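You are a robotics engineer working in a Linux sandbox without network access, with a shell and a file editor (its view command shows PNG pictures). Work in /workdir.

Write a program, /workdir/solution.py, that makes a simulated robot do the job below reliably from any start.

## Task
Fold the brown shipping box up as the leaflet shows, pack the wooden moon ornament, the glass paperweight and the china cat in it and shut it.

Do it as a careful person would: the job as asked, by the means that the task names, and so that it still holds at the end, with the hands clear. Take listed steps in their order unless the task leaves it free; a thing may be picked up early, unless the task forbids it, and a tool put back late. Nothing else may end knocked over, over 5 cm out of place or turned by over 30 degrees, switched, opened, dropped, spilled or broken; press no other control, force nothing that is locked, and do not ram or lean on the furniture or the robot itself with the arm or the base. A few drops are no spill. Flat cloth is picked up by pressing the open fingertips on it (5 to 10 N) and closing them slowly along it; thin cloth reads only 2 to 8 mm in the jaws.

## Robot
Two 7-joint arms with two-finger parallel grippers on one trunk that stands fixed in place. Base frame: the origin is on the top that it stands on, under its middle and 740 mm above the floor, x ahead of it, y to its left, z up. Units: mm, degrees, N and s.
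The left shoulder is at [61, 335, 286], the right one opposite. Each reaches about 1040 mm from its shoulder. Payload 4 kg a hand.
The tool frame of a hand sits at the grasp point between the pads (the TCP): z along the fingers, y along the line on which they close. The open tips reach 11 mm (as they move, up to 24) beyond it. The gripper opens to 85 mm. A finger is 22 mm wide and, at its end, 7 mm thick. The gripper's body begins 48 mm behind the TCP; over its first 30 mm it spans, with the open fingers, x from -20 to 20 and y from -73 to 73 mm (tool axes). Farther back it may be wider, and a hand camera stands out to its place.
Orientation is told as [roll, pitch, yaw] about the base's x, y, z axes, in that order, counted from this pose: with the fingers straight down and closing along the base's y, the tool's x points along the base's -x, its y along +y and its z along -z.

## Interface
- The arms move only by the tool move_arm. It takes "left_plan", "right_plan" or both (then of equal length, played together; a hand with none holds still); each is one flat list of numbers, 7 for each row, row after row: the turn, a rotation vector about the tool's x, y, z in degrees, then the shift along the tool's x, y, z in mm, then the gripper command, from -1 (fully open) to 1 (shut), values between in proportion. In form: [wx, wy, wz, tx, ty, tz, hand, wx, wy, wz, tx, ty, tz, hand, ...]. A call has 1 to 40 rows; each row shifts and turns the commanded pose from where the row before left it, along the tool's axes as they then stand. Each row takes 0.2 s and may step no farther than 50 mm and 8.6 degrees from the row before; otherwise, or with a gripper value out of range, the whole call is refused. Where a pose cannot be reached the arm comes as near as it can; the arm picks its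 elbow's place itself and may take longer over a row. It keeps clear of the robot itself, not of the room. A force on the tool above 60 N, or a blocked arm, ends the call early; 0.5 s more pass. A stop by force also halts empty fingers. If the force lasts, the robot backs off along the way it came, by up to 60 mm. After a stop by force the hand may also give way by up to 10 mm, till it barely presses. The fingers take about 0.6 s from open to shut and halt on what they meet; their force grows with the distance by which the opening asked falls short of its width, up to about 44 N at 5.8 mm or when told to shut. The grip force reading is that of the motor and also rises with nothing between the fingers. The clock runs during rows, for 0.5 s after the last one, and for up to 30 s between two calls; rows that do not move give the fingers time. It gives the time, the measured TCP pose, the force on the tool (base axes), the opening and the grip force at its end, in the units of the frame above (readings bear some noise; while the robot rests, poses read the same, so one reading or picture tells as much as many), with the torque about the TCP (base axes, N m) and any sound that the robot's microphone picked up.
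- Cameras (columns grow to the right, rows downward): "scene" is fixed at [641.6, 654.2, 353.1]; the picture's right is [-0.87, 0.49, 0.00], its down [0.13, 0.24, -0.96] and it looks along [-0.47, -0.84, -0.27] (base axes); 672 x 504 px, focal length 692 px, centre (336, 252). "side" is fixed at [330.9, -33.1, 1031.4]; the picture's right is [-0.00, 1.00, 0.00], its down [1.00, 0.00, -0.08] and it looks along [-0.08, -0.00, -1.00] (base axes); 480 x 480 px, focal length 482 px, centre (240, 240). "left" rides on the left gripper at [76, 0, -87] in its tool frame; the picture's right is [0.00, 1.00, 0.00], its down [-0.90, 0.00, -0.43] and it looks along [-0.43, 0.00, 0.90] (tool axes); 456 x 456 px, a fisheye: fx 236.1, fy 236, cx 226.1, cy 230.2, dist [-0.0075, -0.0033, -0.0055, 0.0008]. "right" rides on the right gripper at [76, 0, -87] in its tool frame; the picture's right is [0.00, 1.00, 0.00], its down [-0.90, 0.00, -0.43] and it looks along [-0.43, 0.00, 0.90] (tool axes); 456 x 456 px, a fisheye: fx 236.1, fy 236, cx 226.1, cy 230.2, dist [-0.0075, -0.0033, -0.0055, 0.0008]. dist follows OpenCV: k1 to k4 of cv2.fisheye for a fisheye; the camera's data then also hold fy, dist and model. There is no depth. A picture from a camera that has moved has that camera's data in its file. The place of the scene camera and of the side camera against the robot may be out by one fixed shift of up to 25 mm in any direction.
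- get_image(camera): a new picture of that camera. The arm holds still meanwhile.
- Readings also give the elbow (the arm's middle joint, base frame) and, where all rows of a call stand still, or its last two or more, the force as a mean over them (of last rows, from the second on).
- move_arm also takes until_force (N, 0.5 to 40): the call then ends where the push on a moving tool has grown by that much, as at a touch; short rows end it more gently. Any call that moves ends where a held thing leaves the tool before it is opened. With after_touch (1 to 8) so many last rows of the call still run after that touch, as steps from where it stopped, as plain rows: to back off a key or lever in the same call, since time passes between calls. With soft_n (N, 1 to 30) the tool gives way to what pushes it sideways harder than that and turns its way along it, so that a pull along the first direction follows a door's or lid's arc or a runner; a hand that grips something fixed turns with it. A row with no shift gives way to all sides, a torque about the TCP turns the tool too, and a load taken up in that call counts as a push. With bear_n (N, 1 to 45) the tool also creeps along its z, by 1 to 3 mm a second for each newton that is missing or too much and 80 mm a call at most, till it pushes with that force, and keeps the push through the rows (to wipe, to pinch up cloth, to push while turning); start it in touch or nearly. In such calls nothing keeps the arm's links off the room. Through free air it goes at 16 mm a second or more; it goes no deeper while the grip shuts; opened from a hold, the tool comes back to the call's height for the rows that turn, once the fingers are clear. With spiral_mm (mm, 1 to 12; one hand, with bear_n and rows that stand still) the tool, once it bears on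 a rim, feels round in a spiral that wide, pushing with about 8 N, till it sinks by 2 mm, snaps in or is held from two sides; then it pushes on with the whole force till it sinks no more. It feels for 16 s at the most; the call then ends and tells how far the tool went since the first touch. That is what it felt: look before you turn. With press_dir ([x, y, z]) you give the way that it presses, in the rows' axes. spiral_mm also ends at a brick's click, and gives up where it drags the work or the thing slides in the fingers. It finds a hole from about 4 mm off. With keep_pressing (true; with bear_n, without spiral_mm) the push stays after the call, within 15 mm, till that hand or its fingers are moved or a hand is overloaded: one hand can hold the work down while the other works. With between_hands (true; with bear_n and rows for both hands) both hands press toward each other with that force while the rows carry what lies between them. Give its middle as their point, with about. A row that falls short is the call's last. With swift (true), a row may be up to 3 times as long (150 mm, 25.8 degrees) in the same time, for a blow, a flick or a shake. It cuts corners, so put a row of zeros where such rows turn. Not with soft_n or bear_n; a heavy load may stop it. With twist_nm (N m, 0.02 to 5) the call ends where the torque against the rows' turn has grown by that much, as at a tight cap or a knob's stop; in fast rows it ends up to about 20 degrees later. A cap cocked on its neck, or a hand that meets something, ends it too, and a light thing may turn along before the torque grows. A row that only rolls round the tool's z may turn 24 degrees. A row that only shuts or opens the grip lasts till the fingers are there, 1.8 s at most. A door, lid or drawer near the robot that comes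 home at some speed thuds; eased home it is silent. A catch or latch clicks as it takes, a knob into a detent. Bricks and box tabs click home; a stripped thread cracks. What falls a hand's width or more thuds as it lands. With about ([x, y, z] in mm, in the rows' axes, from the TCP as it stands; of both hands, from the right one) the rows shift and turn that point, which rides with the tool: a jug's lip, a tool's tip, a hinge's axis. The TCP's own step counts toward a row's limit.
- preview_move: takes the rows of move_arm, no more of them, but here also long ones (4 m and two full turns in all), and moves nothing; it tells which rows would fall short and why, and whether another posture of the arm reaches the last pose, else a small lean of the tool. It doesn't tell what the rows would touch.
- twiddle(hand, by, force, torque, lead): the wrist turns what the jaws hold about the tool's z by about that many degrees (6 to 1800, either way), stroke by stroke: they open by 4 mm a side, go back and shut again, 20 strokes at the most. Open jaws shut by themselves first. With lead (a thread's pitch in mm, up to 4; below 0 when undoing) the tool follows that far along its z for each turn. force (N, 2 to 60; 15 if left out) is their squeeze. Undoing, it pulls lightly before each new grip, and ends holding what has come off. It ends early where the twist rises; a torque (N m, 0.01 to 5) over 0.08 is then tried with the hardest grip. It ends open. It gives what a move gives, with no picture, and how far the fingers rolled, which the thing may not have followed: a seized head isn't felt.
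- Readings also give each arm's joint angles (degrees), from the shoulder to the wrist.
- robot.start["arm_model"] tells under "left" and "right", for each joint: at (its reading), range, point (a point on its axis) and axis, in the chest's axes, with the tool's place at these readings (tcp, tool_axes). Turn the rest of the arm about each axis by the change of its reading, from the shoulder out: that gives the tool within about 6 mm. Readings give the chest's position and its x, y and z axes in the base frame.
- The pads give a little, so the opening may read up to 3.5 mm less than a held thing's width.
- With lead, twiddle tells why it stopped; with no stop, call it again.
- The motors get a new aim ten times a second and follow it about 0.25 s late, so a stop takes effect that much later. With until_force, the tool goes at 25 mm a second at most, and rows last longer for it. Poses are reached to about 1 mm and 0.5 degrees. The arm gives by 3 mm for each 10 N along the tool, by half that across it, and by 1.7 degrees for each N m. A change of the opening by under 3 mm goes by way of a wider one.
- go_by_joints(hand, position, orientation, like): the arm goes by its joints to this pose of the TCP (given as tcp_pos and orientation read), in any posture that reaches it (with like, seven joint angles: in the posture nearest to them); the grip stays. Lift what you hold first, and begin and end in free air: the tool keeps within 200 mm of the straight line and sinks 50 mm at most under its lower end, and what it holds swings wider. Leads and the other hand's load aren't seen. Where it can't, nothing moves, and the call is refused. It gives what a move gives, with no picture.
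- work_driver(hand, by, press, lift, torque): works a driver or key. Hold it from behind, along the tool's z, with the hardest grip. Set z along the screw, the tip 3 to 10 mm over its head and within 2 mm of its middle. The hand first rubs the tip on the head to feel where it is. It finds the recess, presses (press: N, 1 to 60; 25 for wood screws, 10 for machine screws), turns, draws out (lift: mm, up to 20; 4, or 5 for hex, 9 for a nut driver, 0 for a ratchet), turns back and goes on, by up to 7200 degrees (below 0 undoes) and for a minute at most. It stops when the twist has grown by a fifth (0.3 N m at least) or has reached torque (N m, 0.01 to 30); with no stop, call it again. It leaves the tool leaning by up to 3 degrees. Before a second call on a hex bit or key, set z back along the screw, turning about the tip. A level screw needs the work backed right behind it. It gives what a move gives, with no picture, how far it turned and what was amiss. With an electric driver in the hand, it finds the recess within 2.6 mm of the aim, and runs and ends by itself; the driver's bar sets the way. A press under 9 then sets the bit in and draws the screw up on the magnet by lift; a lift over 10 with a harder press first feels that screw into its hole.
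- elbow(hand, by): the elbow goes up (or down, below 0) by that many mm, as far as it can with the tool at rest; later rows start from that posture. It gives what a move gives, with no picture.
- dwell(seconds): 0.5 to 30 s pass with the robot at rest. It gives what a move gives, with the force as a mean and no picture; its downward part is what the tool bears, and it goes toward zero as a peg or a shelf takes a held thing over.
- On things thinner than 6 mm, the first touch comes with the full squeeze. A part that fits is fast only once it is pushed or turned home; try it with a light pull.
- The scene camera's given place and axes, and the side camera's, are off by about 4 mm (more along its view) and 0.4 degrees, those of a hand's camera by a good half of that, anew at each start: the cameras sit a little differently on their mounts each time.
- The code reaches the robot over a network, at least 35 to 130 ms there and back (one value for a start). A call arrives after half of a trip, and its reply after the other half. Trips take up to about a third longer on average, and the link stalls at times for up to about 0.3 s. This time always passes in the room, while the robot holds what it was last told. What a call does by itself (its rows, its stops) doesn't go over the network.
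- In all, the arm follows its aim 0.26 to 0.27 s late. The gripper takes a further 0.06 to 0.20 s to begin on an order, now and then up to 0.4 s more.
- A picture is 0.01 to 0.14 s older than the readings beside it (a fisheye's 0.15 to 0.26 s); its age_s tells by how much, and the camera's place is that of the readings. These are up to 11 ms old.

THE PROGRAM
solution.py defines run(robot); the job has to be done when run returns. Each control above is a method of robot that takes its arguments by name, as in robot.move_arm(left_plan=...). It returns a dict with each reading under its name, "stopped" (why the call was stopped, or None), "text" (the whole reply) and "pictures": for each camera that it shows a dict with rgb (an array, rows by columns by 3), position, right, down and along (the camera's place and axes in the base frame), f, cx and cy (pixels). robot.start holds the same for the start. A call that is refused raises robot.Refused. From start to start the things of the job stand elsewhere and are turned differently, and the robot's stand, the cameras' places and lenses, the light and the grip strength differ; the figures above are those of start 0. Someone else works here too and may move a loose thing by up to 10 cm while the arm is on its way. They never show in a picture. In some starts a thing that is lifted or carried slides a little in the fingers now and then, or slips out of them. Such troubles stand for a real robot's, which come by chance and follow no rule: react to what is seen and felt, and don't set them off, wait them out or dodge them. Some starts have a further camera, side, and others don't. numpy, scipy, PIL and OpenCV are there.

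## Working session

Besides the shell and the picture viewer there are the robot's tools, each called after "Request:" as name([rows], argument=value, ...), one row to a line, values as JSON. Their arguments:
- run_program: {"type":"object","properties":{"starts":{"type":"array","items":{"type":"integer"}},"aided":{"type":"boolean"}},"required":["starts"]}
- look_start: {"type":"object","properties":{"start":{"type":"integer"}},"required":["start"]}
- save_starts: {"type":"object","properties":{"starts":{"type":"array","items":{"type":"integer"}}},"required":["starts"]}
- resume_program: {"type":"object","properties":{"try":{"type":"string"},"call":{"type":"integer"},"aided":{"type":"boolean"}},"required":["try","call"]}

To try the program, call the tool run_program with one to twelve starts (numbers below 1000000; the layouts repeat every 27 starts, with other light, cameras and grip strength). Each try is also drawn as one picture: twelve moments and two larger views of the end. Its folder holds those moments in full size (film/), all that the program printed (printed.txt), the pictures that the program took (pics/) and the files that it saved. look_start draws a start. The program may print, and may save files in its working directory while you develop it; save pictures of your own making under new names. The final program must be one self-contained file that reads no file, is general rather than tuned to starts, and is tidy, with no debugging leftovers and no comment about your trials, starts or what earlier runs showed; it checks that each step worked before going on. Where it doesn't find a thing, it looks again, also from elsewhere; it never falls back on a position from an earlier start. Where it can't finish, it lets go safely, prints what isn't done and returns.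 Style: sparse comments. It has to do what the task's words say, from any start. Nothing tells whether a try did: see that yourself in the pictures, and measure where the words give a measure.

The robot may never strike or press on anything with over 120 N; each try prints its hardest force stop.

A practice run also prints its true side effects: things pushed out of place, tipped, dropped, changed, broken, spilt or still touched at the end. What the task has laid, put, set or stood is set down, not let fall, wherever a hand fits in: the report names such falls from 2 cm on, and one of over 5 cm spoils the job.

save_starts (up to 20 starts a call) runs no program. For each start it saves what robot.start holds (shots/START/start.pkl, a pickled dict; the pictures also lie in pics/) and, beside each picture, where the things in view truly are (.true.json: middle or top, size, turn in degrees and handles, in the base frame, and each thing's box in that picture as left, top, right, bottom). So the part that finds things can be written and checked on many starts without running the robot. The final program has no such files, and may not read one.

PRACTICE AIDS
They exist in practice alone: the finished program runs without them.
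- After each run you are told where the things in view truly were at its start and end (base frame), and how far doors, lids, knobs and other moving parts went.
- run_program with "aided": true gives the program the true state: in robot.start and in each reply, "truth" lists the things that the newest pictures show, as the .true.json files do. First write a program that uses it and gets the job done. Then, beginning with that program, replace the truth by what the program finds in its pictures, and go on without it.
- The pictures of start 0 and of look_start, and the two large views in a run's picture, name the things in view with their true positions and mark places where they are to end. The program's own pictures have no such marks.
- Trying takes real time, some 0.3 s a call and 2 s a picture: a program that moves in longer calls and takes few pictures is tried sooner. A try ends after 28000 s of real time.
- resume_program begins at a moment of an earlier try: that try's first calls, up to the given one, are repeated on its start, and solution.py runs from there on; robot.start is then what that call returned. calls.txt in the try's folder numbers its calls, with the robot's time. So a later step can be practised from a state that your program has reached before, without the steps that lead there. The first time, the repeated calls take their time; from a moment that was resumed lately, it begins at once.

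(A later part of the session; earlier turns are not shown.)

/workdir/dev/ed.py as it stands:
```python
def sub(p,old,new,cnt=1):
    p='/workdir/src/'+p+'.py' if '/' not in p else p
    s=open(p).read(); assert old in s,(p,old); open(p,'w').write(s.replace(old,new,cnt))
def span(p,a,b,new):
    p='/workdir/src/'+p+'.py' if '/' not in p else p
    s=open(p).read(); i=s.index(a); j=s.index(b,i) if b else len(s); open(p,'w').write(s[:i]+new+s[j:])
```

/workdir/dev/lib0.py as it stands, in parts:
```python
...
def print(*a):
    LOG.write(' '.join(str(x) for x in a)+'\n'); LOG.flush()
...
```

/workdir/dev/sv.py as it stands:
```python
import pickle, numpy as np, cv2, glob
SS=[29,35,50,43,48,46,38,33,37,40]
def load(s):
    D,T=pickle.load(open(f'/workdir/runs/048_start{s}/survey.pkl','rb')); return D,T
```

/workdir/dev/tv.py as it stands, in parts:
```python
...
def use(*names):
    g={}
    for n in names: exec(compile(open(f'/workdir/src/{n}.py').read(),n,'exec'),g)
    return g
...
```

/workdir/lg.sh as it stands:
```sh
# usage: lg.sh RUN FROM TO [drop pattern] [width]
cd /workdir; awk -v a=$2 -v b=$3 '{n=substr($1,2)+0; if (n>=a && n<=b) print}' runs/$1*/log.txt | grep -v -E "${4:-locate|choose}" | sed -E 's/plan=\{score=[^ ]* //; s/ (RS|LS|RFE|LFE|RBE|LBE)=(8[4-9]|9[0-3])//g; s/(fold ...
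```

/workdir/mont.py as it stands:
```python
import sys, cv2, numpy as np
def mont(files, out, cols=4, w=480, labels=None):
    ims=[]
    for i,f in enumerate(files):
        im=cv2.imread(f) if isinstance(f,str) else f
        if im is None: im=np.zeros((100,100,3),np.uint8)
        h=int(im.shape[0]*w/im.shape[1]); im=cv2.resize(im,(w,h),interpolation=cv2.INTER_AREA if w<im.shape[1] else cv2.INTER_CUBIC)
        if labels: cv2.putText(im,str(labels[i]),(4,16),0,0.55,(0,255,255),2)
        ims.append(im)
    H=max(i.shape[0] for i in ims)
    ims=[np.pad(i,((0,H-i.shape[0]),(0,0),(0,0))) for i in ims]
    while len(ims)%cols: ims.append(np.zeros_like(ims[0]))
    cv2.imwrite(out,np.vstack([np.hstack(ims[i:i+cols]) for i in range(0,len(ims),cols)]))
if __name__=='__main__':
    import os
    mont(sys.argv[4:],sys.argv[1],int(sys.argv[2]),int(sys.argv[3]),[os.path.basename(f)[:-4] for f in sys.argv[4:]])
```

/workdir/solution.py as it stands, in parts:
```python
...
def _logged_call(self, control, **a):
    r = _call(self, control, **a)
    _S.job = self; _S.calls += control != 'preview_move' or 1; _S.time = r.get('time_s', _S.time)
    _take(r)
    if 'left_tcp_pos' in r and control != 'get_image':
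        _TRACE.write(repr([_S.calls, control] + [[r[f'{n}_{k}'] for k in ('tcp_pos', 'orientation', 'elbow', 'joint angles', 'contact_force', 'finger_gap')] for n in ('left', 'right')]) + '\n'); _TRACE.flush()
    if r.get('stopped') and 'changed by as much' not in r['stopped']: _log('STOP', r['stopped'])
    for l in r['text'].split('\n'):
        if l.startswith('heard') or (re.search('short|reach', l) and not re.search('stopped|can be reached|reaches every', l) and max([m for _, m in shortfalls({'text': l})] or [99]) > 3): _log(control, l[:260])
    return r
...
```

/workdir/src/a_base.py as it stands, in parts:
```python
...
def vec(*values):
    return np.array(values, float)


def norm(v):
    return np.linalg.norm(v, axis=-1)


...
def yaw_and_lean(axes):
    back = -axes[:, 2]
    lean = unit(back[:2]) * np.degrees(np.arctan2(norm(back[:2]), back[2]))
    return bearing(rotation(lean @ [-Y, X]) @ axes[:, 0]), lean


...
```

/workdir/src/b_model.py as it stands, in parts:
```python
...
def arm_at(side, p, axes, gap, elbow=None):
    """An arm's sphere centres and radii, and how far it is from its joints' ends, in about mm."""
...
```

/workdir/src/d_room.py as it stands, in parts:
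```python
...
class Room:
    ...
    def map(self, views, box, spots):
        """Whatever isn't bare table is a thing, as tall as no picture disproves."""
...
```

```bash
cd /workdir; bash lg.sh 068_start62 0 999 "locate|choose|ear f|upright|roll at|sight|grasp|set z|DONE" 230 | sed -E 's/(left|right) hand (would fall short|out of reach, approached as far as the arm can): row [0-9, ]+/\1/; s/ \(1 is at the shoulder\)//; s/another posture of the arm reaches the last pose/other/' | cut -c1-200
```

```text
#2 2s preview_move every row is in reach
#6 8s preview_move every row is in reach
#10 12s preview_move every row is in reach
#14 16s preview_move every row is in reach
#17 29s preview_move every row is in reach
#19 33s survey box=[30 166 174.8] front=575 things=([167 -156 4],[22 -190 -2],[241 -131 96]) true=((168,-156,14),(27,-187,16),(242,-130,14)) TRUE [30 165 175.0]
#19 33s plan step=left side up margin=20.0 side=-1 work={along=0 yaw=0 tilt=0} help={spot=(60,-0) yaw=0 lean=(14,14)}} 
#20 33s preview_move every row is in reach
#26 54s preview_move every row is in reach
#35 66s edge beyond=-3.6 give=16.4 ground=0.18 force=20.3 
#38 73s move_arm right(row 5: the arm would meet the other arm; short by 11.0 mm and 0.0 degrees)
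#39 74s move_arm right(row 1: the arm would meet the other arm; short by 21.0 mm and 1.0 degrees)
#39 74s PRINT While left side up: a pose was out of reach.
#40 75s move_arm right(row 1: the arm would meet the other arm; short by 29.0 mm and 0.0 degrees)
#40 75s PRINT Before right side up: a pose was out of reach.
#41 76s move_arm right(row 1: the arm would meet the other arm; short by 30.0 mm and 0.0 degrees)
#41 76s PRINT While looking again: a pose was out of reach.
#41 76s plan step=left side up margin=20.0 side=-1 work={along=35 yaw=0 tilt=0} help={spot=(60,-0) yaw=0 lean=(14,14)}} 
#42 76s preview_move every row is in reach
#47 79s preview_move right(row 6: the arm would meet the other arm; short by 12.0 mm and 1.0 degrees; other)
#47 79s PRINT Before right side up: the arms would not reach.
#50 83s preview_move every row is in reach
#54 94s plan step=left side up margin=20.0 side=-1 work={along=-35 yaw=0 tilt=0} help={spot=(60,-0) yaw=0 lean=(14,14)}} 
#55 94s preview_move every row is in reach
#59 100s preview_move every row is in reach
#70 115s edge beyond=-35.5 give=1.5 ground=0.18 force=3.3 
#70 115s PRINT While left side up: the finger missed the edge.
#75 120s FAILED left side up [24 166 175.3 LS=72 LFE=-30 LBE=-29] TRUE [23 166 175.0 LS=81 LFE=-8 LBE=-8]
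#75 120s plan step=left side up margin=19.2 side=-1 work={along=0 yaw=0 tilt=-12} help={spot=(60,-0) yaw=0 lean=(14,14)}} 
#76 120s preview_move every row is in reach
#80 124s preview_move every row is in reach
#95 149s place place=(23,146,145) promise=7.8 now=-42.9 step=right side up 
#96 149s preview_move every row is in reach
#98 170s preview_move every row is in reach
#102 174s preview_move every row is in reach
#102 174s slide place=(23,146,145) stop=(23,146,145) margin=20.0 side=-1 work={spot=(-97,0) turn=180 lean=0} help={spot=0}} 
#110 186s plan step=right side up margin=20.0 side=1 work={along=35 yaw=0 tilt=12} help={spot=(-60,0) yaw=270 lean=(0,0)}} 
#111 186s preview_move every row is in reach
#113 189s preview_move every row is in reach
#119 201s preview_move every row is in reach
#127 212s edge beyond=-4.1 give=8.9 ground=0.31 force=26.5 
#137 233s plan step=right back ear in margin=20.0 side=1 work={yaw=0 lean=(10,10)} help={spot=(0,-30) yaw=270 lean=(-20,0)}} 
#138 233s preview_move every row is in reach
#143 239s preview_move every row is in reach
#161 269s plan step=left front ear in margin=20.0 side=-1 work={yaw=0 lean=(-10,-10)} help={spot=(0,30) yaw=0 lean=(14,14)}} 
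#162 269s preview_move every row is in reach
#167 277s preview_move every row is in reach
#185 306s place place=(-14,165,193) promise=15.2 now=-32.6 step=right front ear in 
#186 306s preview_move every row is in reach
#188 326s preview_move every row is in reach
#192 330s preview_move every row is in reach
#192 330s slide place=(-14,165,193) stop=(-14,165,178) margin=20.0 side=-1 work={spot=(-98,35) turn=180 lean=0} help={spot=0}} 
#201 343s preview_move every row is in reach
#203 352s preview_move every row is in reach
#207 356s preview_move every row is in reach
#207 356s slide place=(-14,165,193) stop=(-14,165,193) margin=20.0 side=1 work={spot=(97,-35) turn=0 lean=15} help={spot=0}} 
#215 367s plan step=left back ear in margin=20.0 side=-1 work={yaw=180 lean=(-14,0)} help={spot=(0,-30) yaw=90 lean=(14,14)}} 
#216 367s preview_move every row is in reach
#220 374s preview_move every row is in reach
#238 403s plan step=right front ear in margin=19.1 side=1 work={yaw=0 lean=(14,0)} help={spot=(0,30) yaw=180 lean=(-20,0)}} 
#239 403s preview_move every row is in reach
#241 409s preview_move every row is in reach
#243 413s elbow right
#247 415s preview_move every row is in reach
#265 444s place place=(60,126,137) promise=3.1 now=-47.3 step=raising the front 
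#266 444s preview_move every row is in reach
#268 461s preview_move every row is in reach
#274 471s preview_move every row is in reach
#274 471s slide place=(60,126,137) stop=(60,126,137) margin=10.4 side=-1 work={spot=(-100,35) turn=180 lean=0} help={spot=0}} 
#282 484s plan step=raising the front margin=8.2 side=-1 work={hand=-1 yaw=-90 lean=0} help={spot=(0,25) yaw=0 lean=(14,14)}} 
#283 484s preview_move every row is in reach
#285 492s preview_move every row is in reach
#289 494s preview_move every row is in reach
#300 509s front edge y=-168 force=4.8 push=6.1 ground=0.51 
#304 515s STOP stopped in row 4 (left hand): the force on the tool passed its limit at 60 N (the readings are from after the stop); the commanded pose is now the measured one
#304 515s PRINT While raising the front: stopped in row 4 (left hand): the force on the tool passed its limit at 60 N (the readings are from after the stop); the commanded pose is now the measured one
#309 519s FAILED raising the front [56 123 136.6 RFE=78] TRUE [56 122 137.0 RFE=77]
#309 519s place place=(56,123,137) promise=4.3 now=4.3 step=raising the front 
#309 519s place place=(56,143,127) promise=2.9 now=4.3 step=raising the front 
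#309 519s place place=(62,123,137) promise=1.4 now=4.3 step=raising the front 
#309 519s place place=(56,129,137) promise=0.70 now=4.3 step=raising the front 
#309 519s plan step=raising the front margin=10.3 side=-1 work={hand=-1 yaw=-90 lean=10} help={spot=(0,25) yaw=0 lean=(14,14)}} 
#310 519s preview_move every row is in reach
#314 527s preview_move every row is in reach
#325 541s front edge y=-168 force=5.4 push=5.7 ground=0.16 
#337 560s FAILED raising the front [56 122 136.5 RFE=78 WT=2 IW=1] TRUE [56 122 136.0 RFE=77 FW=1]
#337 560s place place=(56,142,126) promise=3.3 now=3.1 step=raising the front 
#337 560s place place=(56,122,136) promise=3.1 now=3.1 step=raising the front 
#337 560s place place=(56,122,136) promise=3.1 now=3.1 step=raising the front 
#337 560s place place=(56,148,126) promise=1.6 now=3.1 step=raising the front 
#337 560s plan step=raising the front margin=8.5 side=-1 work={hand=-1 yaw=-90 lean=0} help={spot=(0,25) yaw=0 lean=(14,14)}} 
#338 560s preview_move every row is in reach
#342 567s preview_move every row is in reach
#353 582s front edge y=-168 force=4.5 push=6.4 ground=0.11 
#365 600s place place=(78,142,125) promise=10.9 now=0.67 step=rolling the front over 
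#366 600s preview_move every row is in reach
#371 624s preview_move every row is in reach
#371 624s slide place=(78,142,125) stop=(78,142,125) margin=20.0 side=1 work={spot=(-105,0) turn=180 lean=0} help={spot=0}} 
#379 635s plan step=rolling the front over margin=12.1 side=-1 work={x=0 yaw=-90 tilt=0} help={spot=(0,100) yaw=0 lean=(14,14)}} 
#380 635s preview_move every row is in reach
#385 647s preview_move every row is in reach
#404 676s plan step=locking the front margin=8.8 side=-1 work={x=0 yaw=180 tilt=0} help={spot=(0,58) yaw=0 lean=(14,14)}} 
#405 676s preview_move every row is in reach
#407 682s preview_move every row is in reach
#412 684s preview_move every row is in reach
#429 709s move_arm heard: click, click
#434 715s rim z=47.7 force=(-2,-7,25) clicks=2 TRUE [79 136 125.0 FW=89 WT=87 IW=92]
#439 720s place place=(143,48,96) promise=14.4 now=-8.4 step=right wing 
#440 720s preview_move every row is in reach
#442 740s preview_move every row is in reach
#447 748s preview_move every row is in reach
#447 748s slide place=(143,48,96) stop=(143,48,96) margin=20.0 side=-1 work={spot=(-99,0) turn=180 lean=0} help={spot=0}} 
#455 761s plan step=left wing margin=19.0 side=-1 work={along=-20 yaw=0 tilt=-12} help={spot=(45,207) yaw=0 lean=(14,14)}} 
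#456 761s preview_move every row is in reach
#461 774s preview_move every row is in reach
#469 785s edge beyond=-2.6 give=10.4 ground=0.81 force=19.2 
#478 798s place place=(126,7,96) promise=16.4 now=-13.1 step=right wing 
#479 798s preview_move every row is in reach
#481 816s preview_move every row is in reach
#487 823s preview_move every row is in reach
#487 823s slide place=(126,7,96) stop=(126,7,96) margin=20.0 side=1 work={spot=(-100,0) turn=0 lean=0} help={spot=1}} 
#495 835s plan step=right wing margin=20.0 side=1 work={along=0 yaw=0 tilt=12} help={spot=(-45,207) yaw=180 lean=(-14,14)}} 
#496 835s preview_move every row is in reach
#501 852s preview_move every row is in reach
#509 864s edge beyond=-1.8 give=11.2 ground=1.0 force=21.6 
#518 877s place place=(-20,160,205) promise=3.8 now=-94 step=flap 
#519 877s preview_move every row is in reach
#523 895s preview_move every row is in reach
#523 895s slide place=(-20,160,205) stop=(70,140,145) margin=20.0 side=-1 work={spot=(-50,-73) turn=0 lean=0} help={spot=1}} 
#532 910s preview_move every row is in reach
#537 921s preview_move every row is in reach
#537 921s slide place=(-20,160,205) stop=(-20,160,205) margin=15.1 side=-1 work={spot=(-99,35) turn=180 lean=-15} help={spot=1}} 
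#545 935s plan step=flap margin=5.8 side=-1 work={along=0 yaw=0 tilt=12} help={spot=(-45,140) yaw=270 lean=(-20,0)}} 
#546 935s preview_move every row is in reach
#550 943s preview_move every row is in reach
#558 955s edge beyond=-3.8 give=9.2 ground=0.91 force=19.4 
#568 976s FAILED flap [-18 166 203.4 LS=95 FW=93 WT=67 IW=94 FL=66 RW=45 LW=51] TRUE [-21 164 -156.0 FW=89 WT=87 IW=92 FL=102 RW=44 LW=44]
#568 976s clear promise=-0.70 better=4.3 
#568 976s carry margin=11.0 side=1 work={yaw=135 lean=0} help={spot=1}} yaw=75 
#569 976s preview_move every row is in reach
#573 1004s carry margin=12.5 side=1 work={yaw=135 lean=0} help={spot=1}} yaw=330 
#574 1004s preview_move every row is in reach
#582 1015s preview_move every row is in reach
#593 1039s carry margin=19.3 side=1 work={yaw=135 lean=0} help={spot=1}} yaw=180 
#594 1039s preview_move every row is in reach
#604 1063s preview_move every row is in reach
#615 1088s carry margin=20.0 side=1 work={yaw=45 lean=12} help={spot=1}} yaw=45 
#616 1088s preview_move every row is in reach
#625 1108s preview_move every row is in reach
#634 1125s place place=(59,156,174) promise=3.7 now=-4.2 step=flap 
#635 1125s preview_move every row is in reach
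#641 1150s preview_move every row is in reach
#641 1150s slide place=(59,156,174) stop=(59,156,174) margin=20.0 side=1 work={spot=(-96,0) turn=0 lean=30} help={spot=1}} 
#649 1163s plan step=flap margin=5.0 side=1 work={along=0 yaw=0 tilt=0} help={spot=(-45,140) yaw=180 lean=(-20,0)}} 
#650 1163s preview_move every row is in reach
#654 1169s preview_move every row is in reach
#669 1194s place place=(77,155,154) promise=-30.7 now=-46.5 step=raising the back 
#670 1194s preview_move left(row 4: the arm would meet the other arm; short by 31.0 mm and 3.0 degrees; another posture of the ar
#671 1194s preview_move left(row 4: the arm would meet the other arm; short by 31.0 mm and 3.0 degrees; another posture of the ar
#672 1194s preview_move left(row 4: the arm would meet the other arm; short by 31.0 mm and 3.0 degrees; another posture of the ar
#673 1194s preview_move left(row 4: the arm would meet the other arm; short by 31.0 mm and 3.0 degrees; another posture of the ar
#674 1194s preview_move left(row 3: the arm would meet the other arm; short by 22.0 mm and 2.0 degrees; anothe
#675 1194s preview_move left(row 3: the arm would meet the other arm; short by 22.0 mm and 2.0 degrees; anothe
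#676 1194s preview_move left(row 7: the arm would meet the other arm; short by 42.0 mm and 3.0 degrees; other)
#677 1194s preview_move left(row 7: the arm would meet the other arm; short by 42.0 mm and 3.0 degrees; other)
#678 1194s preview_move left(row 7: the arm would meet the other arm; short by 18.0 mm and 2.0 degrees; other)
#679 1194s preview_move left(row 7: the arm would meet the other arm; short by 18.0 mm and 2.0 degrees; other)
#680 1194s preview_move left(row 2: the arm would meet the other arm; short by 4.0 mm and 0.0 degrees; other)
#681 1214s move_arm left(row 2: the arm would meet the other arm; short by 4.0 mm and 0.0 degrees)
#682 1216s move_arm left(row 1: the arm would meet the other arm; short by 43.0 mm and 2.0 degrees)
#682 1216s PRINT Before raising the back: a pose was out of reach.
#683 1216s preview_move left(row 1: the arm would meet the other arm; short by 19.0 mm and 2.0 degrees; other)
#684 1216s preview_move left(row 1: the arm would meet the other arm; short by 37.0 mm and 4.0 degrees; another posture of the arm r
#685 1216s preview_move left(row 1: the arm would meet the other arm; short by 37.0 mm and 4.0 degrees; another posture of the arm r
#686 1216s preview_move every row is in reach
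#688 1220s preview_move every row is in reach
#691 1224s place place=(76,156,154) promise=-30.7 now=-46.3 step=raising the back 
#692 1224s preview_move every row is in reach
#696 1240s preview_move every row is in reach
#696 1240s slide place=(76,156,154) stop=(76,156,154) margin=20.0 side=-1 work={spot=(-101,0) turn=180 lean=0} help={spot=0}} 
#704 1252s plan step=raising the back margin=-26.7 side=1 work={x=-35 grip=180 yaw=90 tilt=0} help={spot=(0,-20) yaw=270 lean=(-14,-14)}} 
#704 1252s PRINT Before raising the back: there is no room for it.
#705 1252s preview_move every row is in reach
#708 1258s place place=(78,156,154) promise=-30.5 now=-30.5 step=raising the back 
#708 1258s place place=(84,156,154) promise=-31.8 now=-30.5 step=raising the back 
#708 1258s place place=(18,176,174) promise=-31.5 now=-30.5 step=raising the back 
#708 1258s place place=(74,156,154) promise=-32.9 now=-30.5 step=raising the back 
#708 1258s plan step=raising the back margin=-26.2 side=1 work={x=-35 grip=180 yaw=90 tilt=0} help={spot=(0,-20) yaw=270 lean=(-14,-14)}} 
#708 1258s PRINT Before raising the back: there is no room for it.
#710 1258s place place=(77,156,154) promise=-30.7 now=-30.7 step=raising the back 
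#710 1258s place place=(17,176,174) promise=-31.1 now=-30.7 step=raising the back 
#710 1258s place place=(83,156,154) promise=-32.3 now=-30.7 step=raising the back 
#710 1258s place place=(77,162,154) promise=-32.7 now=-30.7 step=raising the back 
#710 1258s plan step=raising the back margin=-26.7 side=1 work={x=-35 grip=180 yaw=90 tilt=0} help={spot=(0,-20) yaw=270 lean=(-14,-14)}} 
#710 1258s PRINT Before raising the back: there is no room for it.
#712 1258s place place=(76,154,154) promise=-31.4 now=-31.4 step=raising the back 
#712 1258s place place=(76,160,154) promise=-31.7 now=-31.4 step=raising the back 
#712 1258s place place=(16,174,174) promise=-31.7 now=-31.4 step=raising the back 
#712 1258s place place=(86,160,154) promise=-32.3 now=-31.4 step=raising the back 
#712 1258s plan step=raising the back margin=-26.8 side=1 work={x=-35 grip=180 yaw=90 tilt=0} help={spot=(0,-20) yaw=270 lean=(-14,-14)}} 
#712 1258s PRINT Before raising the back: there is no room for it.
#714 1258s PRINT Stopped, as repeated tries failed. Not done: raising the back, packing the wooden moon ornament, packing the glass paperweight, packing the china cat, lid, tucking the wings in, shutt
#714 1258s END TRUE [76 154 154.0 FW=89 WT=87 IW=92 FL=104 RW=44 LW=44] cpu 311
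```

```bash
cd /workdir/dev; python3 - <<'E'
from ed import *
sub('/workdir/dev/patch.py', "'stopped|can be reached|reaches every'", "'stopped|every row is in reach'")
E
cat > tr.py <<'E'
"""python3 tr.py RUN CALL... : poses, model gaps at these calls"""
from tv import *
G=use('a_base','b_model'); globals().update(G)
np.set_printoptions(precision=0,suppress=True,linewidth=200)
NAMES=['tip','f1','f2','knuckle','cam']*2+['body','b110','b150','camera','w200','w255','wrist','fore1','fore2','fore3','elbow','up1','up2']
def load(run):
    T={}
    for l in open(glob.glob(f'/workdir/runs/{run}*/trace.txt')[0]):
        k,c,*arms=eval(l)
        T[k]=(c,[SimpleNamespace(side=s,p=vec(*a[0]),axes=Rotation.from_euler('xyz',a[1],degrees=True).as_matrix()*(-1,1,-1),elbow=vec(*a[2]),q=vec(*a[3]),force=vec(*a[4]),gap=a[5]) for s,a in zip((1,-1),arms)])
    return T
def pairs(arms,real=True,n=3):
    (A,a,_),(B,b,_)=[arm_at(x.side,x.p,x.axes,x.gap,x.elbow if real else None) for x in arms]
    D=norm(A[:,None]-B)-a[:,None]-b
    return ' '.join(f'{NAMES[i]}-{NAMES[j]} {D[i,j]:.0f}' for i,j in zip(*np.unravel_index(np.argsort(D,None)[:n],D.shape)))
if __name__=='__main__':
    T=load(sys.argv[1])
    for k in map(int,sys.argv[2:]):
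        if k not in T: continue
        c,arms=T[k]; print(k,c,'real:',pairs(arms),'| top:',pairs(arms,False,1))
        for x in arms: print('   ',x.p,'yaw %.0f'%yaw_and_lean(x.axes)[0],yaw_and_lean(x.axes)[1],'F',x.force,'q',x.q,'elbow off',x.elbow-arm_at(x.side,x.p,x.axes,0)[0][-3])
E
head -8 tv.py; python3 tr.py 068_start62 37 38 39 303 304 681; grep -B6 -A1 "STOP" ../runs/068_start70/log.txt | cut -c1-150
```

```text
import sys; sys.path.insert(0,'/workdir/dev'); sys.path.insert(0,'/workdir')
import time, pickle
from mont import mont
import sv
def use(*names):
    g={}
    for n in names: exec(compile(open(f'/workdir/src/{n}.py').read(),n,'exec'),g)
    return g
#19 34s survey box=[197 135 154.4] front=575 things=([302 -105 34],[147 -322 0],[189 -211 74]) true=((302,-107,14),(150,-320,16),(188,-210,14)) TRUE [
#19 34s plan step=folding the right side up plan={score=10.9 margin=20.0 side=-1 work={along=0 yaw=0 tilt=12} help={spot=(-60,0) yaw=270 lean=(-0,-20)
#20 34s preview_move every row is in reach
#24 53s locate box=[197 135 154.3] share=0.97 TRUE [197 134 154.0]
#25 53s preview_move every row is in reach
#30 59s locate box=[197 134 154.4] share=0.99 TRUE [197 134 154.0]
#34 66s STOP stopped in row 3 (left hand): the force on the tool passed its limit at 60 N (the readings are from after the stop); the commanded pose i
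#34 66s PRINT While folding the right side up: stopped in row 3 (left hand): the force on the tool passed its limit at 60 N (the readings are from aftTraceback (most recent call last):
  File "/workdir/dev/tr.py", line 17, in <module>
    T=load(sys.argv[1])
  File "/workdir/dev/tr.py", line 8, in load
    for l in open(glob.glob(f'/workdir/runs/{run}*/trace.txt')[0]):
                  ^^^^
NameError: name 'glob' is not defined. Did you forget to import 'glob'?
```

```bash
cd /workdir/dev; sed -i 's/^from tv import \*/from tv import *\nimport glob/' tr.py; python3 tr.py 068_start62 37 38 39 303 304 681; python3 tr.py 068_start70 32 33 34
```

```text
37 move_arm real: up2-wrist 67 up2-fore1 75 up1-fore2 103 | top: up2-fore1 97
    [-36. 163.  28.] yaw 174 [-15. -13.] F [-5.  2. 44.] q [113.  37. -18. 135.  27.  32.  31.] elbow off [ 51. -38.  -8.]
    [136. 154.  53.] yaw -5 [-0. -0.] F [ 6. -0.  2.] q [  70.   44.  -17.   96.   18.   42. -102.] elbow off [60. -9. -6.]
38 move_arm real: up2-wrist 47 up2-fore1 61 b110-b110 87 | top: up2-wrist 75
    [-36. 163.  28.] yaw 174 [-15. -13.] F [-6.  2. 44.] q [113.  37. -18. 135.  27.  32.  31.] elbow off [ 51. -38.  -8.]
    [108. 156.  49.] yaw -6 [-1. -0.] F [12. -2.  6.] q [  66.   47.  -30.   96.   32.   46. -118.] elbow off [101.  -5. -21.]
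39 move_arm real: up2-wrist 46 up2-fore1 61 b110-b110 86 | top: up2-wrist 75
    [-36. 163.  28.] yaw 174 [-15. -13.] F [-5.  3. 44.] q [113.  37. -18. 135.  27.  32.  31.] elbow off [ 51. -38.  -8.]
    [106. 157.  49.] yaw -6 [-1. -0.] F [12. -2.  5.] q [  66.   47.  -30.   96.   32.   46. -117.] elbow off [101.  -5. -21.]
303 move_arm real: up2-fore2 102 up2-fore1 115 up2-fore3 116 | top: up2-fore2 85
    [ 37. 106.  28.] yaw 138 [-20.  -1.] F [ 0. -0. 41.] q [132.  35.  18. 142.  27.  16.  79.] elbow off [-43.  26.  -3.]
    [213. 231.  26.] yaw 50 [-6.  5.] F [6. 5. 2.] q [ 83.  56.   9.  72.  -0.  56. -27.] elbow off [-19.   6.   1.]
304 move_arm real: up2-fore2 130 up2-fore1 132 knuckle-b110 134 | top: up2-fore2 110
    [ 34. 106.  28.] yaw 138 [-20.  -1.] F [-1.  1.  3.] q [132.  35.  17. 142.  27.  16.  79.] elbow off [-42.  24.  -2.]
    [208. 222.  42.] yaw 47 [-1. -0.] F [-1.  1.  0.] q [ 79.  51.   6.  79.  -4.  50. -25.] elbow off [-12.   4.   0.]
681 move_arm real: wrist-fore2 19 fore1-fore2 32 wrist-fore3 34 | top: wrist-fore2 32
    [ 40. -94. 212.] yaw -98 [-2.  4.] F [-0. -1.  0.] q [ 82.  20. -16. 102.   9.  56.  -4.] elbow off [34. -4. -0.]
    [ 93.  15. 133.] yaw -7 [20. -2.] F [0. 1. 0.] q [ 80.  24.  16. 119. -34.  50. -46.] elbow off [-25.  12.  -1.]
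32 move_arm real: knuckle-b110 122 knuckle-body 131 knuckle-b150 131 | top: knuckle-b110 122
    [254. 116.  28.] yaw 64 [ 8. 18.] F [ 2.  3. 44.] q [ 13.  36. -18. 140. -71.  10. -21.] elbow off [29. 60. -5.]
    [ 50. 200.  25.] yaw 154 [ -0. -13.] F [-0. -1.  0.] q [ 90.  44.  -2. 104.   5.  19.  59.] elbow off [14.  1. -1.]
33 move_arm real: knuckle-b110 111 knuckle-b150 120 knuckle-body 120 | top: knuckle-b110 111
    [254. 115.  28.] yaw 64 [ 8. 18.] F [ 2.  3. 44.] q [ 13.  36. -18. 140. -71.  10. -21.] elbow off [29. 60. -5.]
    [ 58. 195.  25.] yaw 155 [  1. -14.] F [-13.   7.   1.] q [ 86.  43.  -4. 106.   5.  17.  61.] elbow off [22. -0.  1.]
34 move_arm real: knuckle-b110 109 knuckle-b150 118 knuckle-body 118 | top: knuckle-b110 109
    [255. 115.  29.] yaw 64 [ 8. 18.] F [-1.  1.  5.] q [ 12.  36. -20. 141. -72.   9. -20.] elbow off [29. 59. -8.]
    [ 59. 193.  25.] yaw 155 [  2. -14.] F [-0.  0. -0.] q [ 85.  43.  -5. 106.   5.  17.  62.] elbow off [23. -3. -2.]
```

```bash
cd /workdir; sed -i 's/grep -v -E "${4:-locate|choose}"/grep -v "every row" | grep -v -E "${4:-locate|choose}"/; s/| cut -c1/| sed -E "s\/(left|right) hand (would fall short|out of reach, approached as far as the arm can): row [0-9, ]+\/\\1\/; s\/ \\(1 is at the shoulder\\)\/\/; s\/another posture of the arm reaches the last pose\/other\/" | cut -c1/' lg.sh; cat lg.sh; bash lg.sh 068_start77 0 999 "locate|choose|ear f|upright|roll at|sight|grasp|set z|carry|slide|place" 170 | tail -32; bash lg.sh 068_start56 600 999 "locate|choose|tuck at" 170;  bash lg.sh 068_start54 520 999 "locate|choose|tuck at" 170
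```

```text
# usage: lg.sh RUN FROM TO [drop pattern] [width]
cd /workdir; awk -v a=$2 -v b=$3 '{n=substr($1,2)+0; if (n>=a && n<=b) print}' runs/$1*/log.txt | grep -v "every row" | grep -v -E "${4:-locate|choose}" | sed -E 's/plan=\{score=[^ ]* //; s/ (RS|LS|RFE|LFE|RBE|LBE)=(8[4-9]|9[0-3])//g; s/(folding|creasing) the //' | sed -E "s/(left|right) hand (would fall short|out of reach, approached as far as the arm can): row [0-9, ]+/\1/; s/ \(1 is at the shoulder\)//; s/another posture of the arm reaches the last pose/other/" | cut -c1-${5:-190}
#371 676s move_arm right(row 1: the arm would meet the other arm; short by 6.0 mm and 5.0 degrees)
#381 692s FAILED raising the front [66 107 148.8 LFE=55 FW=-1 WT=2 IW=1] TRUE [65 107 149.0 LFE=54]
#396 722s plan step=raising the front margin=9.6 side=-1 work={hand=-1 yaw=-90 lean=0} help={spot=(45,20) yaw=0 lean=(14,14)}} 
#417 757s front edge y=-166 force=4.5 push=8.3 ground=0.31 
#419 760s move_arm right(row 2: the arm would meet the other arm; short by 3.0 mm and 4.0 degrees)
#420 761s move_arm right(row 1: the arm would meet the other arm; short by 8.0 mm and 4.0 degrees)
#421 762s move_arm right(row 1: the arm would meet the other arm; short by 8.0 mm and 4.0 degrees)
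#422 763s move_arm right(row 2: the arm would meet the other arm; short by 3.0 mm and 2.0 degrees)
#423 763s move_arm right(row 1: the arm would meet the other arm; short by 11.0 mm and 5.0 degrees)
#424 764s move_arm right(row 1: the arm would meet the other arm; short by 10.0 mm and 6.0 degrees)
#425 765s move_arm right(row 1: the arm would meet the other arm; short by 8.0 mm and 8.0 degrees)
#425 765s PRINT While raising the front: a pose was out of reach.
#430 770s FAILED raising the front [59 99 148.9 LFE=55 FW=-1 WT=2 IW=1] TRUE [58 99 149.0 LS=83 LFE=55]
#444 800s plan step=raising the front margin=10.1 side=-1 work={hand=-1 yaw=-90 lean=10} help={spot=(45,20) yaw=0 lean=(14,14)}} 
#463 834s front edge y=-168 force=5.9 push=5.3 ground=0.06 
#465 836s move_arm right(row 2: the arm would meet the other arm; short by 4.0 mm and 4.0 degrees)
#466 837s move_arm right(row 1: the arm would meet the other arm; short by 6.0 mm and 5.0 degrees)
#467 838s move_arm right(row 1: the arm would meet the other arm; short by 6.0 mm and 5.0 degrees)
#468 840s move_arm right(row 3: the arm would meet the other arm; short by 3.0 mm and 2.0 degrees)
#469 841s move_arm right(row 1: the arm would meet the other arm; short by 5.0 mm and 3.0 degrees)
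#470 842s move_arm right(row 1: the arm would meet the other arm; short by 4.0 mm and 5.0 degrees)
#471 843s move_arm right(row 1: the arm would meet the other arm; short by 4.0 mm and 5.0 degrees)
#472 844s move_arm right(row 1: the arm would meet the other arm; short by 6.0 mm and 5.0 degrees)
#481 857s FAILED raising the front [60 99 148.0 LFE=55 WT=2 IW=1] TRUE [59 99 148.0 LFE=55 FW=1 WT=3 IW=2]
#481 857s plan step=raising the front margin=8.7 side=-1 work={hand=-1 yaw=-90 lean=0} help={spot=(45,20) yaw=0 lean=(14,14)}} 
#498 881s front edge y=-168 force=4.9 push=6.0 ground=0.41 
#500 884s move_arm right(row 2: the arm would meet the other arm; short by 3.0 mm and 4.0 degrees)
#501 884s move_arm right(row 1: the arm would meet the other arm; short by 5.0 mm and 4.0 degrees)
#502 885s move_arm right(row 1: the arm would meet the other arm; short by 5.0 mm and 4.0 degrees)
#512 902s FAILED raising the front [59 98 146.9 LFE=55 FW=2 WT=2 IW=1] TRUE [57 97 147.0 LFE=55 WT=4 IW=3]
#512 902s PRINT Stopped, as repeated tries failed. Not done: raising the front, rolling the front over, locking the front, right wing, creasing the left wing, creasing th
#515 912s END TRUE [57 97 147.0 LFE=55 WT=4 IW=3] cpu 166
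#608 1114s DONE tucking the wings in [161 92 359.7 FW=95 WT=88 IW=90 BW=78 LID=70 FL=97 RW=88 LW=88] TRUE [162 95 0.0 FW=89 WT=82 IW=97 BW=45 LID=64 FL=95 RW=88 LW=89]
#608 1114s plan step=shutting the lid margin=20.0 side=-1 work={x=0 yaw=180 tilt=0} help={spot=1}} 
#618 1130s shut at=(-76,82) force=(-0,-0,1) TRUE [162 96 0.0 FW=89 WT=82 IW=97 BW=83 LID=72 FL=95 RW=88 LW=88]
#619 1131s shut at=(-57,80) force=(0,-0,-0) TRUE [162 96 0.0 FW=89 WT=82 IW=97 BW=83 LID=72 FL=95 RW=88 LW=88]
#620 1132s shut at=(-57,70) force=(-0,-1,4) TRUE [162 96 0.0 FW=89 WT=82 IW=97 BW=83 LID=75 FL=95 RW=88 LW=88]
#621 1134s shut at=(-59,61) force=(-1,-1,19) TRUE [162 96 0.0 FW=89 WT=83 IW=96 BW=83 LID=75 FL=95 RW=88 LW=88]
#621 1134s PRINT While shutting the lid: the flap would not go in.
#622 1135s STOP stopped in row 3 (right hand): the held thing left the tool; the commanded pose is now the measured one
#625 1136s FAILED shutting the lid [161 95 359.8 FW=89 WT=87 IW=90 BW=91 LID=74 FL=94 RW=88 LW=89] TRUE [162 94 0.0 FW=89 WT=83 IW=96 BW=83 LID=75 FL=95 RW=88 LW=88]
#625 1136s plan step=shutting the lid margin=20.0 side=-1 work={x=0 yaw=0 tilt=0} help={spot=1}} 
#632 1147s shut at=(-76,82) force=(0,-0,-0) TRUE [162 94 0.0 FW=89 WT=83 IW=96 BW=83 LID=75 FL=95 RW=88 LW=88]
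#633 1148s shut at=(-57,80) force=(0,-1,1) TRUE [163 102 -1.0 FW=89 WT=83 IW=96 BW=83 LID=75 FL=95 RW=88 LW=88]
#634 1150s shut at=(-57,70) force=(-0,-1,2) TRUE [163 102 -1.0 FW=89 WT=83 IW=96 BW=83 LID=77 FL=96 RW=88 LW=88]
#635 1151s shut at=(-59,61) force=(-1,-0,1) TRUE [163 103 -1.0 FW=89 WT=83 IW=96 BW=83 LID=83 FL=96 RW=88 LW=88]
#636 1153s shut at=(-62,85) force=(0,-0,-0) TRUE [163 103 -1.0 FW=89 WT=83 IW=96 BW=83 LID=83 FL=96 RW=88 LW=88]
#637 1154s shut at=(-48,85) force=(0,0,-0) TRUE [163 103 -1.0 FW=89 WT=83 IW=96 BW=83 LID=83 FL=96 RW=88 LW=88]
#638 1156s shut at=(-48,60) force=(0,-1,1) TRUE [163 103 -1.0 FW=89 WT=83 IW=96 BW=83 LID=85 FL=96 RW=88 LW=88]
#639 1157s shut at=(-48,52) force=(1,-0,1) TRUE [163 103 -1.0 FW=89 WT=83 IW=96 BW=83 LID=88 FL=96 RW=88 LW=88]
#640 1158s shut at=(-48,47) force=(-1,1,2) TRUE [163 103 -1.0 FW=89 WT=83 IW=96 BW=83 LID=90 FL=96 RW=88 LW=88]
#641 1160s shut at=(-48,43) force=(-0,0,4) TRUE [163 103 -1.0 FW=89 WT=83 IW=96 BW=83 LID=92 FL=96 RW=88 LW=88]
#646 1166s DONE shutting the lid [162 104 358.5 FW=87 WT=88 IW=90 BW=92 LID=87 FL=98 RW=88 LW=88] TRUE [163 103 -1.0 FW=89 WT=83 IW=96 BW=83 LID=92 FL=96 RW=88 LW=88]
#646 1166s PRINT The box is folded, packed and shut.
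#648 1172s END TRUE [163 103 -1.0 FW=89 WT=83 IW=96 BW=90 LID=92 FL=96 RW=88 LW=88] cpu 279
#532 930s DONE tucking the wings in [313 -146 -200.4 FW=94 WT=88 IW=90 BW=86 LID=77 FL=98 RW=88 LW=88] TRUE [314 -150 160.0 FW=89 WT=89 IW=90 BW=47 LID=72 FL=98 RW=87 LW=
#532 930s plan step=shutting the lid margin=20.0 side=1 work={x=0 yaw=180 tilt=0} help={spot=1}} 
#541 941s shut at=(-76,82) force=(0,0,-0) TRUE [314 -150 160.0 FW=89 WT=89 IW=90 BW=90 LID=72 FL=98 RW=87 LW=87]
#542 943s shut at=(-57,80) force=(-0,-0,0) TRUE [314 -150 160.0 FW=89 WT=89 IW=90 BW=90 LID=72 FL=98 RW=87 LW=87]
#543 945s shut at=(-57,70) force=(-0,-1,2) TRUE [314 -150 159.0 FW=89 WT=89 IW=90 BW=90 LID=74 FL=107 RW=87 LW=87]
#544 946s shut at=(-59,61) force=(1,-2,5) TRUE [314 -151 159.0 FW=89 WT=89 IW=90 BW=90 LID=79 FL=106 RW=87 LW=87]
#545 947s STOP stopped in row 3 (left hand): the held thing left the tool; the commanded pose is now the measured one
#546 949s shut at=(-62,85) force=(0,-0,0) TRUE [314 -151 159.0 FW=89 WT=89 IW=90 BW=90 LID=79 FL=102 RW=87 LW=87]
#547 950s shut at=(-48,85) force=(-0,0,0) TRUE [314 -151 159.0 FW=89 WT=89 IW=90 BW=90 LID=79 FL=102 RW=87 LW=87]
#548 952s shut at=(-48,60) force=(-0,-0,1) TRUE [314 -151 159.0 FW=89 WT=89 IW=90 BW=90 LID=84 FL=102 RW=87 LW=87]
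#549 953s shut at=(-48,52) force=(-0,-1,1) TRUE [314 -151 159.0 FW=89 WT=89 IW=90 BW=90 LID=88 FL=102 RW=88 LW=87]
#550 954s shut at=(-48,47) force=(-1,-0,2) TRUE [314 -151 159.0 FW=89 WT=89 IW=90 BW=90 LID=90 FL=102 RW=88 LW=87]
#551 956s shut at=(-48,43) force=(0,-0,5) TRUE [314 -151 159.0 FW=89 WT=89 IW=90 BW=90 LID=91 FL=102 RW=88 LW=88]
#556 963s DONE shutting the lid [311 -154 -200.7 FW=85 WT=88 IW=90 BW=95 LID=90 FL=98 RW=88 LW=85] TRUE [314 -151 159.0 FW=89 WT=89 IW=90 BW=90 LID=92 FL=102 RW=88 LW=88]
#556 963s PRINT The box is folded, packed and shut.
#558 968s END TRUE [314 -151 159.0 FW=89 WT=89 IW=90 BW=90 LID=92 FL=102 RW=88 LW=88] cpu 232
```

```bash
cd /workdir; bash lg.sh 068_start56 596 633 "choose" 210 | grep -E "locate|tuck" | sed -E 's/(FW|WT|IW|RW|LW)=[0-9]+ ?//g'; bash lg.sh 068_start70 440 999 "choose|tuck at|sight|locate" 170 | sed -E 's/(FW|WT|IW)=[0-9]+ ?//g' | tail -32
```

```text
#596 1098s tuck at=(40,33,92,17,-19,14) forces=((6,-1,0),(-7,1,2)) TRUE [159 116 -1.0 BW=45 LID=29 FL=95 ]
#597 1099s tuck at=(40,33,93,17,-19,14) forces=((5,-0,-0),(-4,0,3)) TRUE [160 116 -1.0 BW=45 LID=30 FL=95 ]
#598 1100s tuck at=(40,33,93,17,-19,14) forces=((5,-0,-0),(-5,0,2)) TRUE [159 116 0.0 BW=45 LID=30 FL=95 ]
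#599 1104s tuck at=(90,48,93,17,-0,14) forces=((5,-0,2),(-6,-0,0)) TRUE [162 95 0.0 BW=45 LID=59 FL=95 ]
#600 1105s tuck at=(90,54,93,17,0,14) forces=((4,1,2),(-4,-0,1)) TRUE [162 95 0.0 RBE=103 BW=45 LID=60 FL=95 ]
#601 1107s tuck at=(90,60,93,17,0,14) forces=((3,-0,1),(-4,-0,0)) TRUE [162 95 0.0 BW=45 LID=60 FL=95 ]
#602 1108s tuck at=(90,66,93,17,0,14) forces=((3,-0,1),(-3,-1,0)) TRUE [162 95 0.0 RBE=94 BW=45 LID=62 FL=95 ]
#603 1110s tuck at=(90,74,93,17,0,14) forces=((3,0,2),(-2,-1,0)) TRUE [162 95 0.0 BW=45 LID=64 FL=95 ]
#604 1111s tuck at=(90,74,115,17,0,14) forces=((0,-0,0),(-0,0,0)) TRUE [162 95 0.0 BW=45 LID=64 FL=95 ]
#608 1114s locate box=[161 92 359.7 LS=95 BW=78 LID=70 FL=97 ] share=0.95 TRUE [162 95 0.0 BW=45 LID=64 FL=95 ]
#608 1114s locate box=[161 92 359.7 BW=78 LID=70 FL=97 ] share=0.96 TRUE [162 95 0.0 BW=45 LID=64 FL=95 ]
#608 1114s DONE tucking the wings in [161 92 359.7 BW=78 LID=70 FL=97 ] TRUE [162 95 0.0 BW=45 LID=64 FL=95 ]
#615 1125s locate box=[161 90 360.0 BW=75 LID=71 FL=94 ] share=0.90 TRUE [162 95 0.0 BW=83 LID=64 FL=95 ]
#625 1136s locate box=[161 95 359.8 BW=91 LID=74 FL=94 ] share=0.98 TRUE [162 94 0.0 BW=83 LID=75 FL=95 ]
#629 1143s locate box=[163 96 359.6 BW=92 LID=73 FL=94 ] share=0.98 TRUE [162 94 0.0 BW=83 LID=75 FL=95 ]
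#441 767s FAILED packing the china cat [287 306 146.9 BW=43 FL=101 RW=50 LW=49] TRUE [290 308 147.0 BW=42 FL=95 RW=48 LW=48]
#441 767s carry margin=20.0 side=1 work={yaw=180 lean=12} help={spot=1}} yaw=0 
#445 776s carry margin=20.0 side=1 work={yaw=180 lean=12} help={spot=1}} yaw=180 
#452 786s grasp gap=38.9 force=(0,0,1) 
#459 799s set z=0.60 gap=38.9 
#463 803s DONE packing the china cat [292 307 147.3 BW=42 FL=101 RW=50 LW=52] TRUE [290 308 147.0 BW=42 FL=95 RW=48 LW=48]
#463 803s plan step=lid margin=20.0 side=-1 work={x=-30 yaw=-90 tilt=0} help={x=45 yaw=-90 tilt=0 lean=-12}} 
#480 833s DONE lid [291 309 147.4 BW=45 LID=28 FL=99 RW=52 LW=47] TRUE [290 308 147.0 BW=42 LID=26 FL=95 RW=47 LW=47]
#480 833s place place=(311,339,117) promise=17.1 now=-39.4 step=tucking the wings in 
#485 860s slide place=(311,339,117) stop=(311,339,117) margin=20.0 side=1 work={spot=(-99,0) turn=180 lean=0} help={spot=0}} 
#487 865s PRINT Before tucking the wings in: a finger came down on the wall.
#492 872s place place=(310,338,117) promise=16.8 now=-39.1 step=tucking the wings in 
#497 896s slide place=(310,338,117) stop=(310,338,117) margin=20.0 side=1 work={spot=(-101,0) turn=0 lean=0} help={spot=0}} 
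#505 910s plan step=tucking the wings in margin=18.9 side=1 work={across=1 yaw=0 tilt=0} help={across=-1 yaw=0 tilt=16}} 
#525 944s DONE tucking the wings in [319 339 118.4 BW=86 LID=75 FL=98 RW=88 LW=88] TRUE [316 337 118.0 BW=47 LID=72 FL=95 RW=88 LW=87]
#525 944s plan step=shutting the lid margin=20.0 side=1 work={x=0 yaw=0 tilt=0} help={spot=0}} 
#532 955s shut at=(-76,82) force=(0,-0,1) TRUE [316 337 118.0 BW=47 LID=73 FL=95 RW=88 LW=87]
#533 957s shut at=(-57,80) force=(0,-1,0) TRUE [315 336 118.0 BW=47 LID=72 FL=96 RW=88 LW=87]
#534 958s shut at=(-57,70) force=(-0,-2,3) TRUE [314 336 118.0 BW=47 LID=77 FL=97 RW=88 LW=87]
#535 960s shut at=(-59,61) force=(0,-2,3) TRUE [314 336 118.0 BW=47 LID=82 FL=97 RW=88 LW=87]
#536 961s shut at=(-62,85) force=(0,0,0) TRUE [313 335 118.0 BW=47 LID=82 FL=97 RW=88 LW=87]
#537 963s shut at=(-48,85) force=(0,0,0) TRUE [313 335 118.0 BW=47 LID=82 FL=97 RW=88 LW=87]
#538 965s shut at=(-48,60) force=(-1,-0,1) TRUE [313 335 118.0 BW=47 LID=85 FL=97 RW=88 LW=88]
#539 966s shut at=(-48,52) force=(-0,0,2) TRUE [313 335 118.0 BW=47 LID=88 FL=97 RW=88 LW=88]
#540 967s shut at=(-48,47) force=(-0,-0,3) TRUE [313 335 118.0 BW=47 LID=90 FL=97 RW=88 LW=88]
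#541 968s shut at=(-48,43) force=(0,0,6) TRUE [313 335 118.0 BW=47 LID=92 FL=97 RW=88 LW=88]
#546 975s DONE shutting the lid [313 337 118.2 BW=90 LID=91 FL=98 RW=88 LW=88] TRUE [313 335 118.0 BW=47 LID=92 FL=97 RW=88 LW=88]
#546 975s PRINT The box is folded, packed and shut.
#548 984s END TRUE [313 335 118.0 BW=90 LID=92 FL=97 RW=88 LW=88] cpu 211
```

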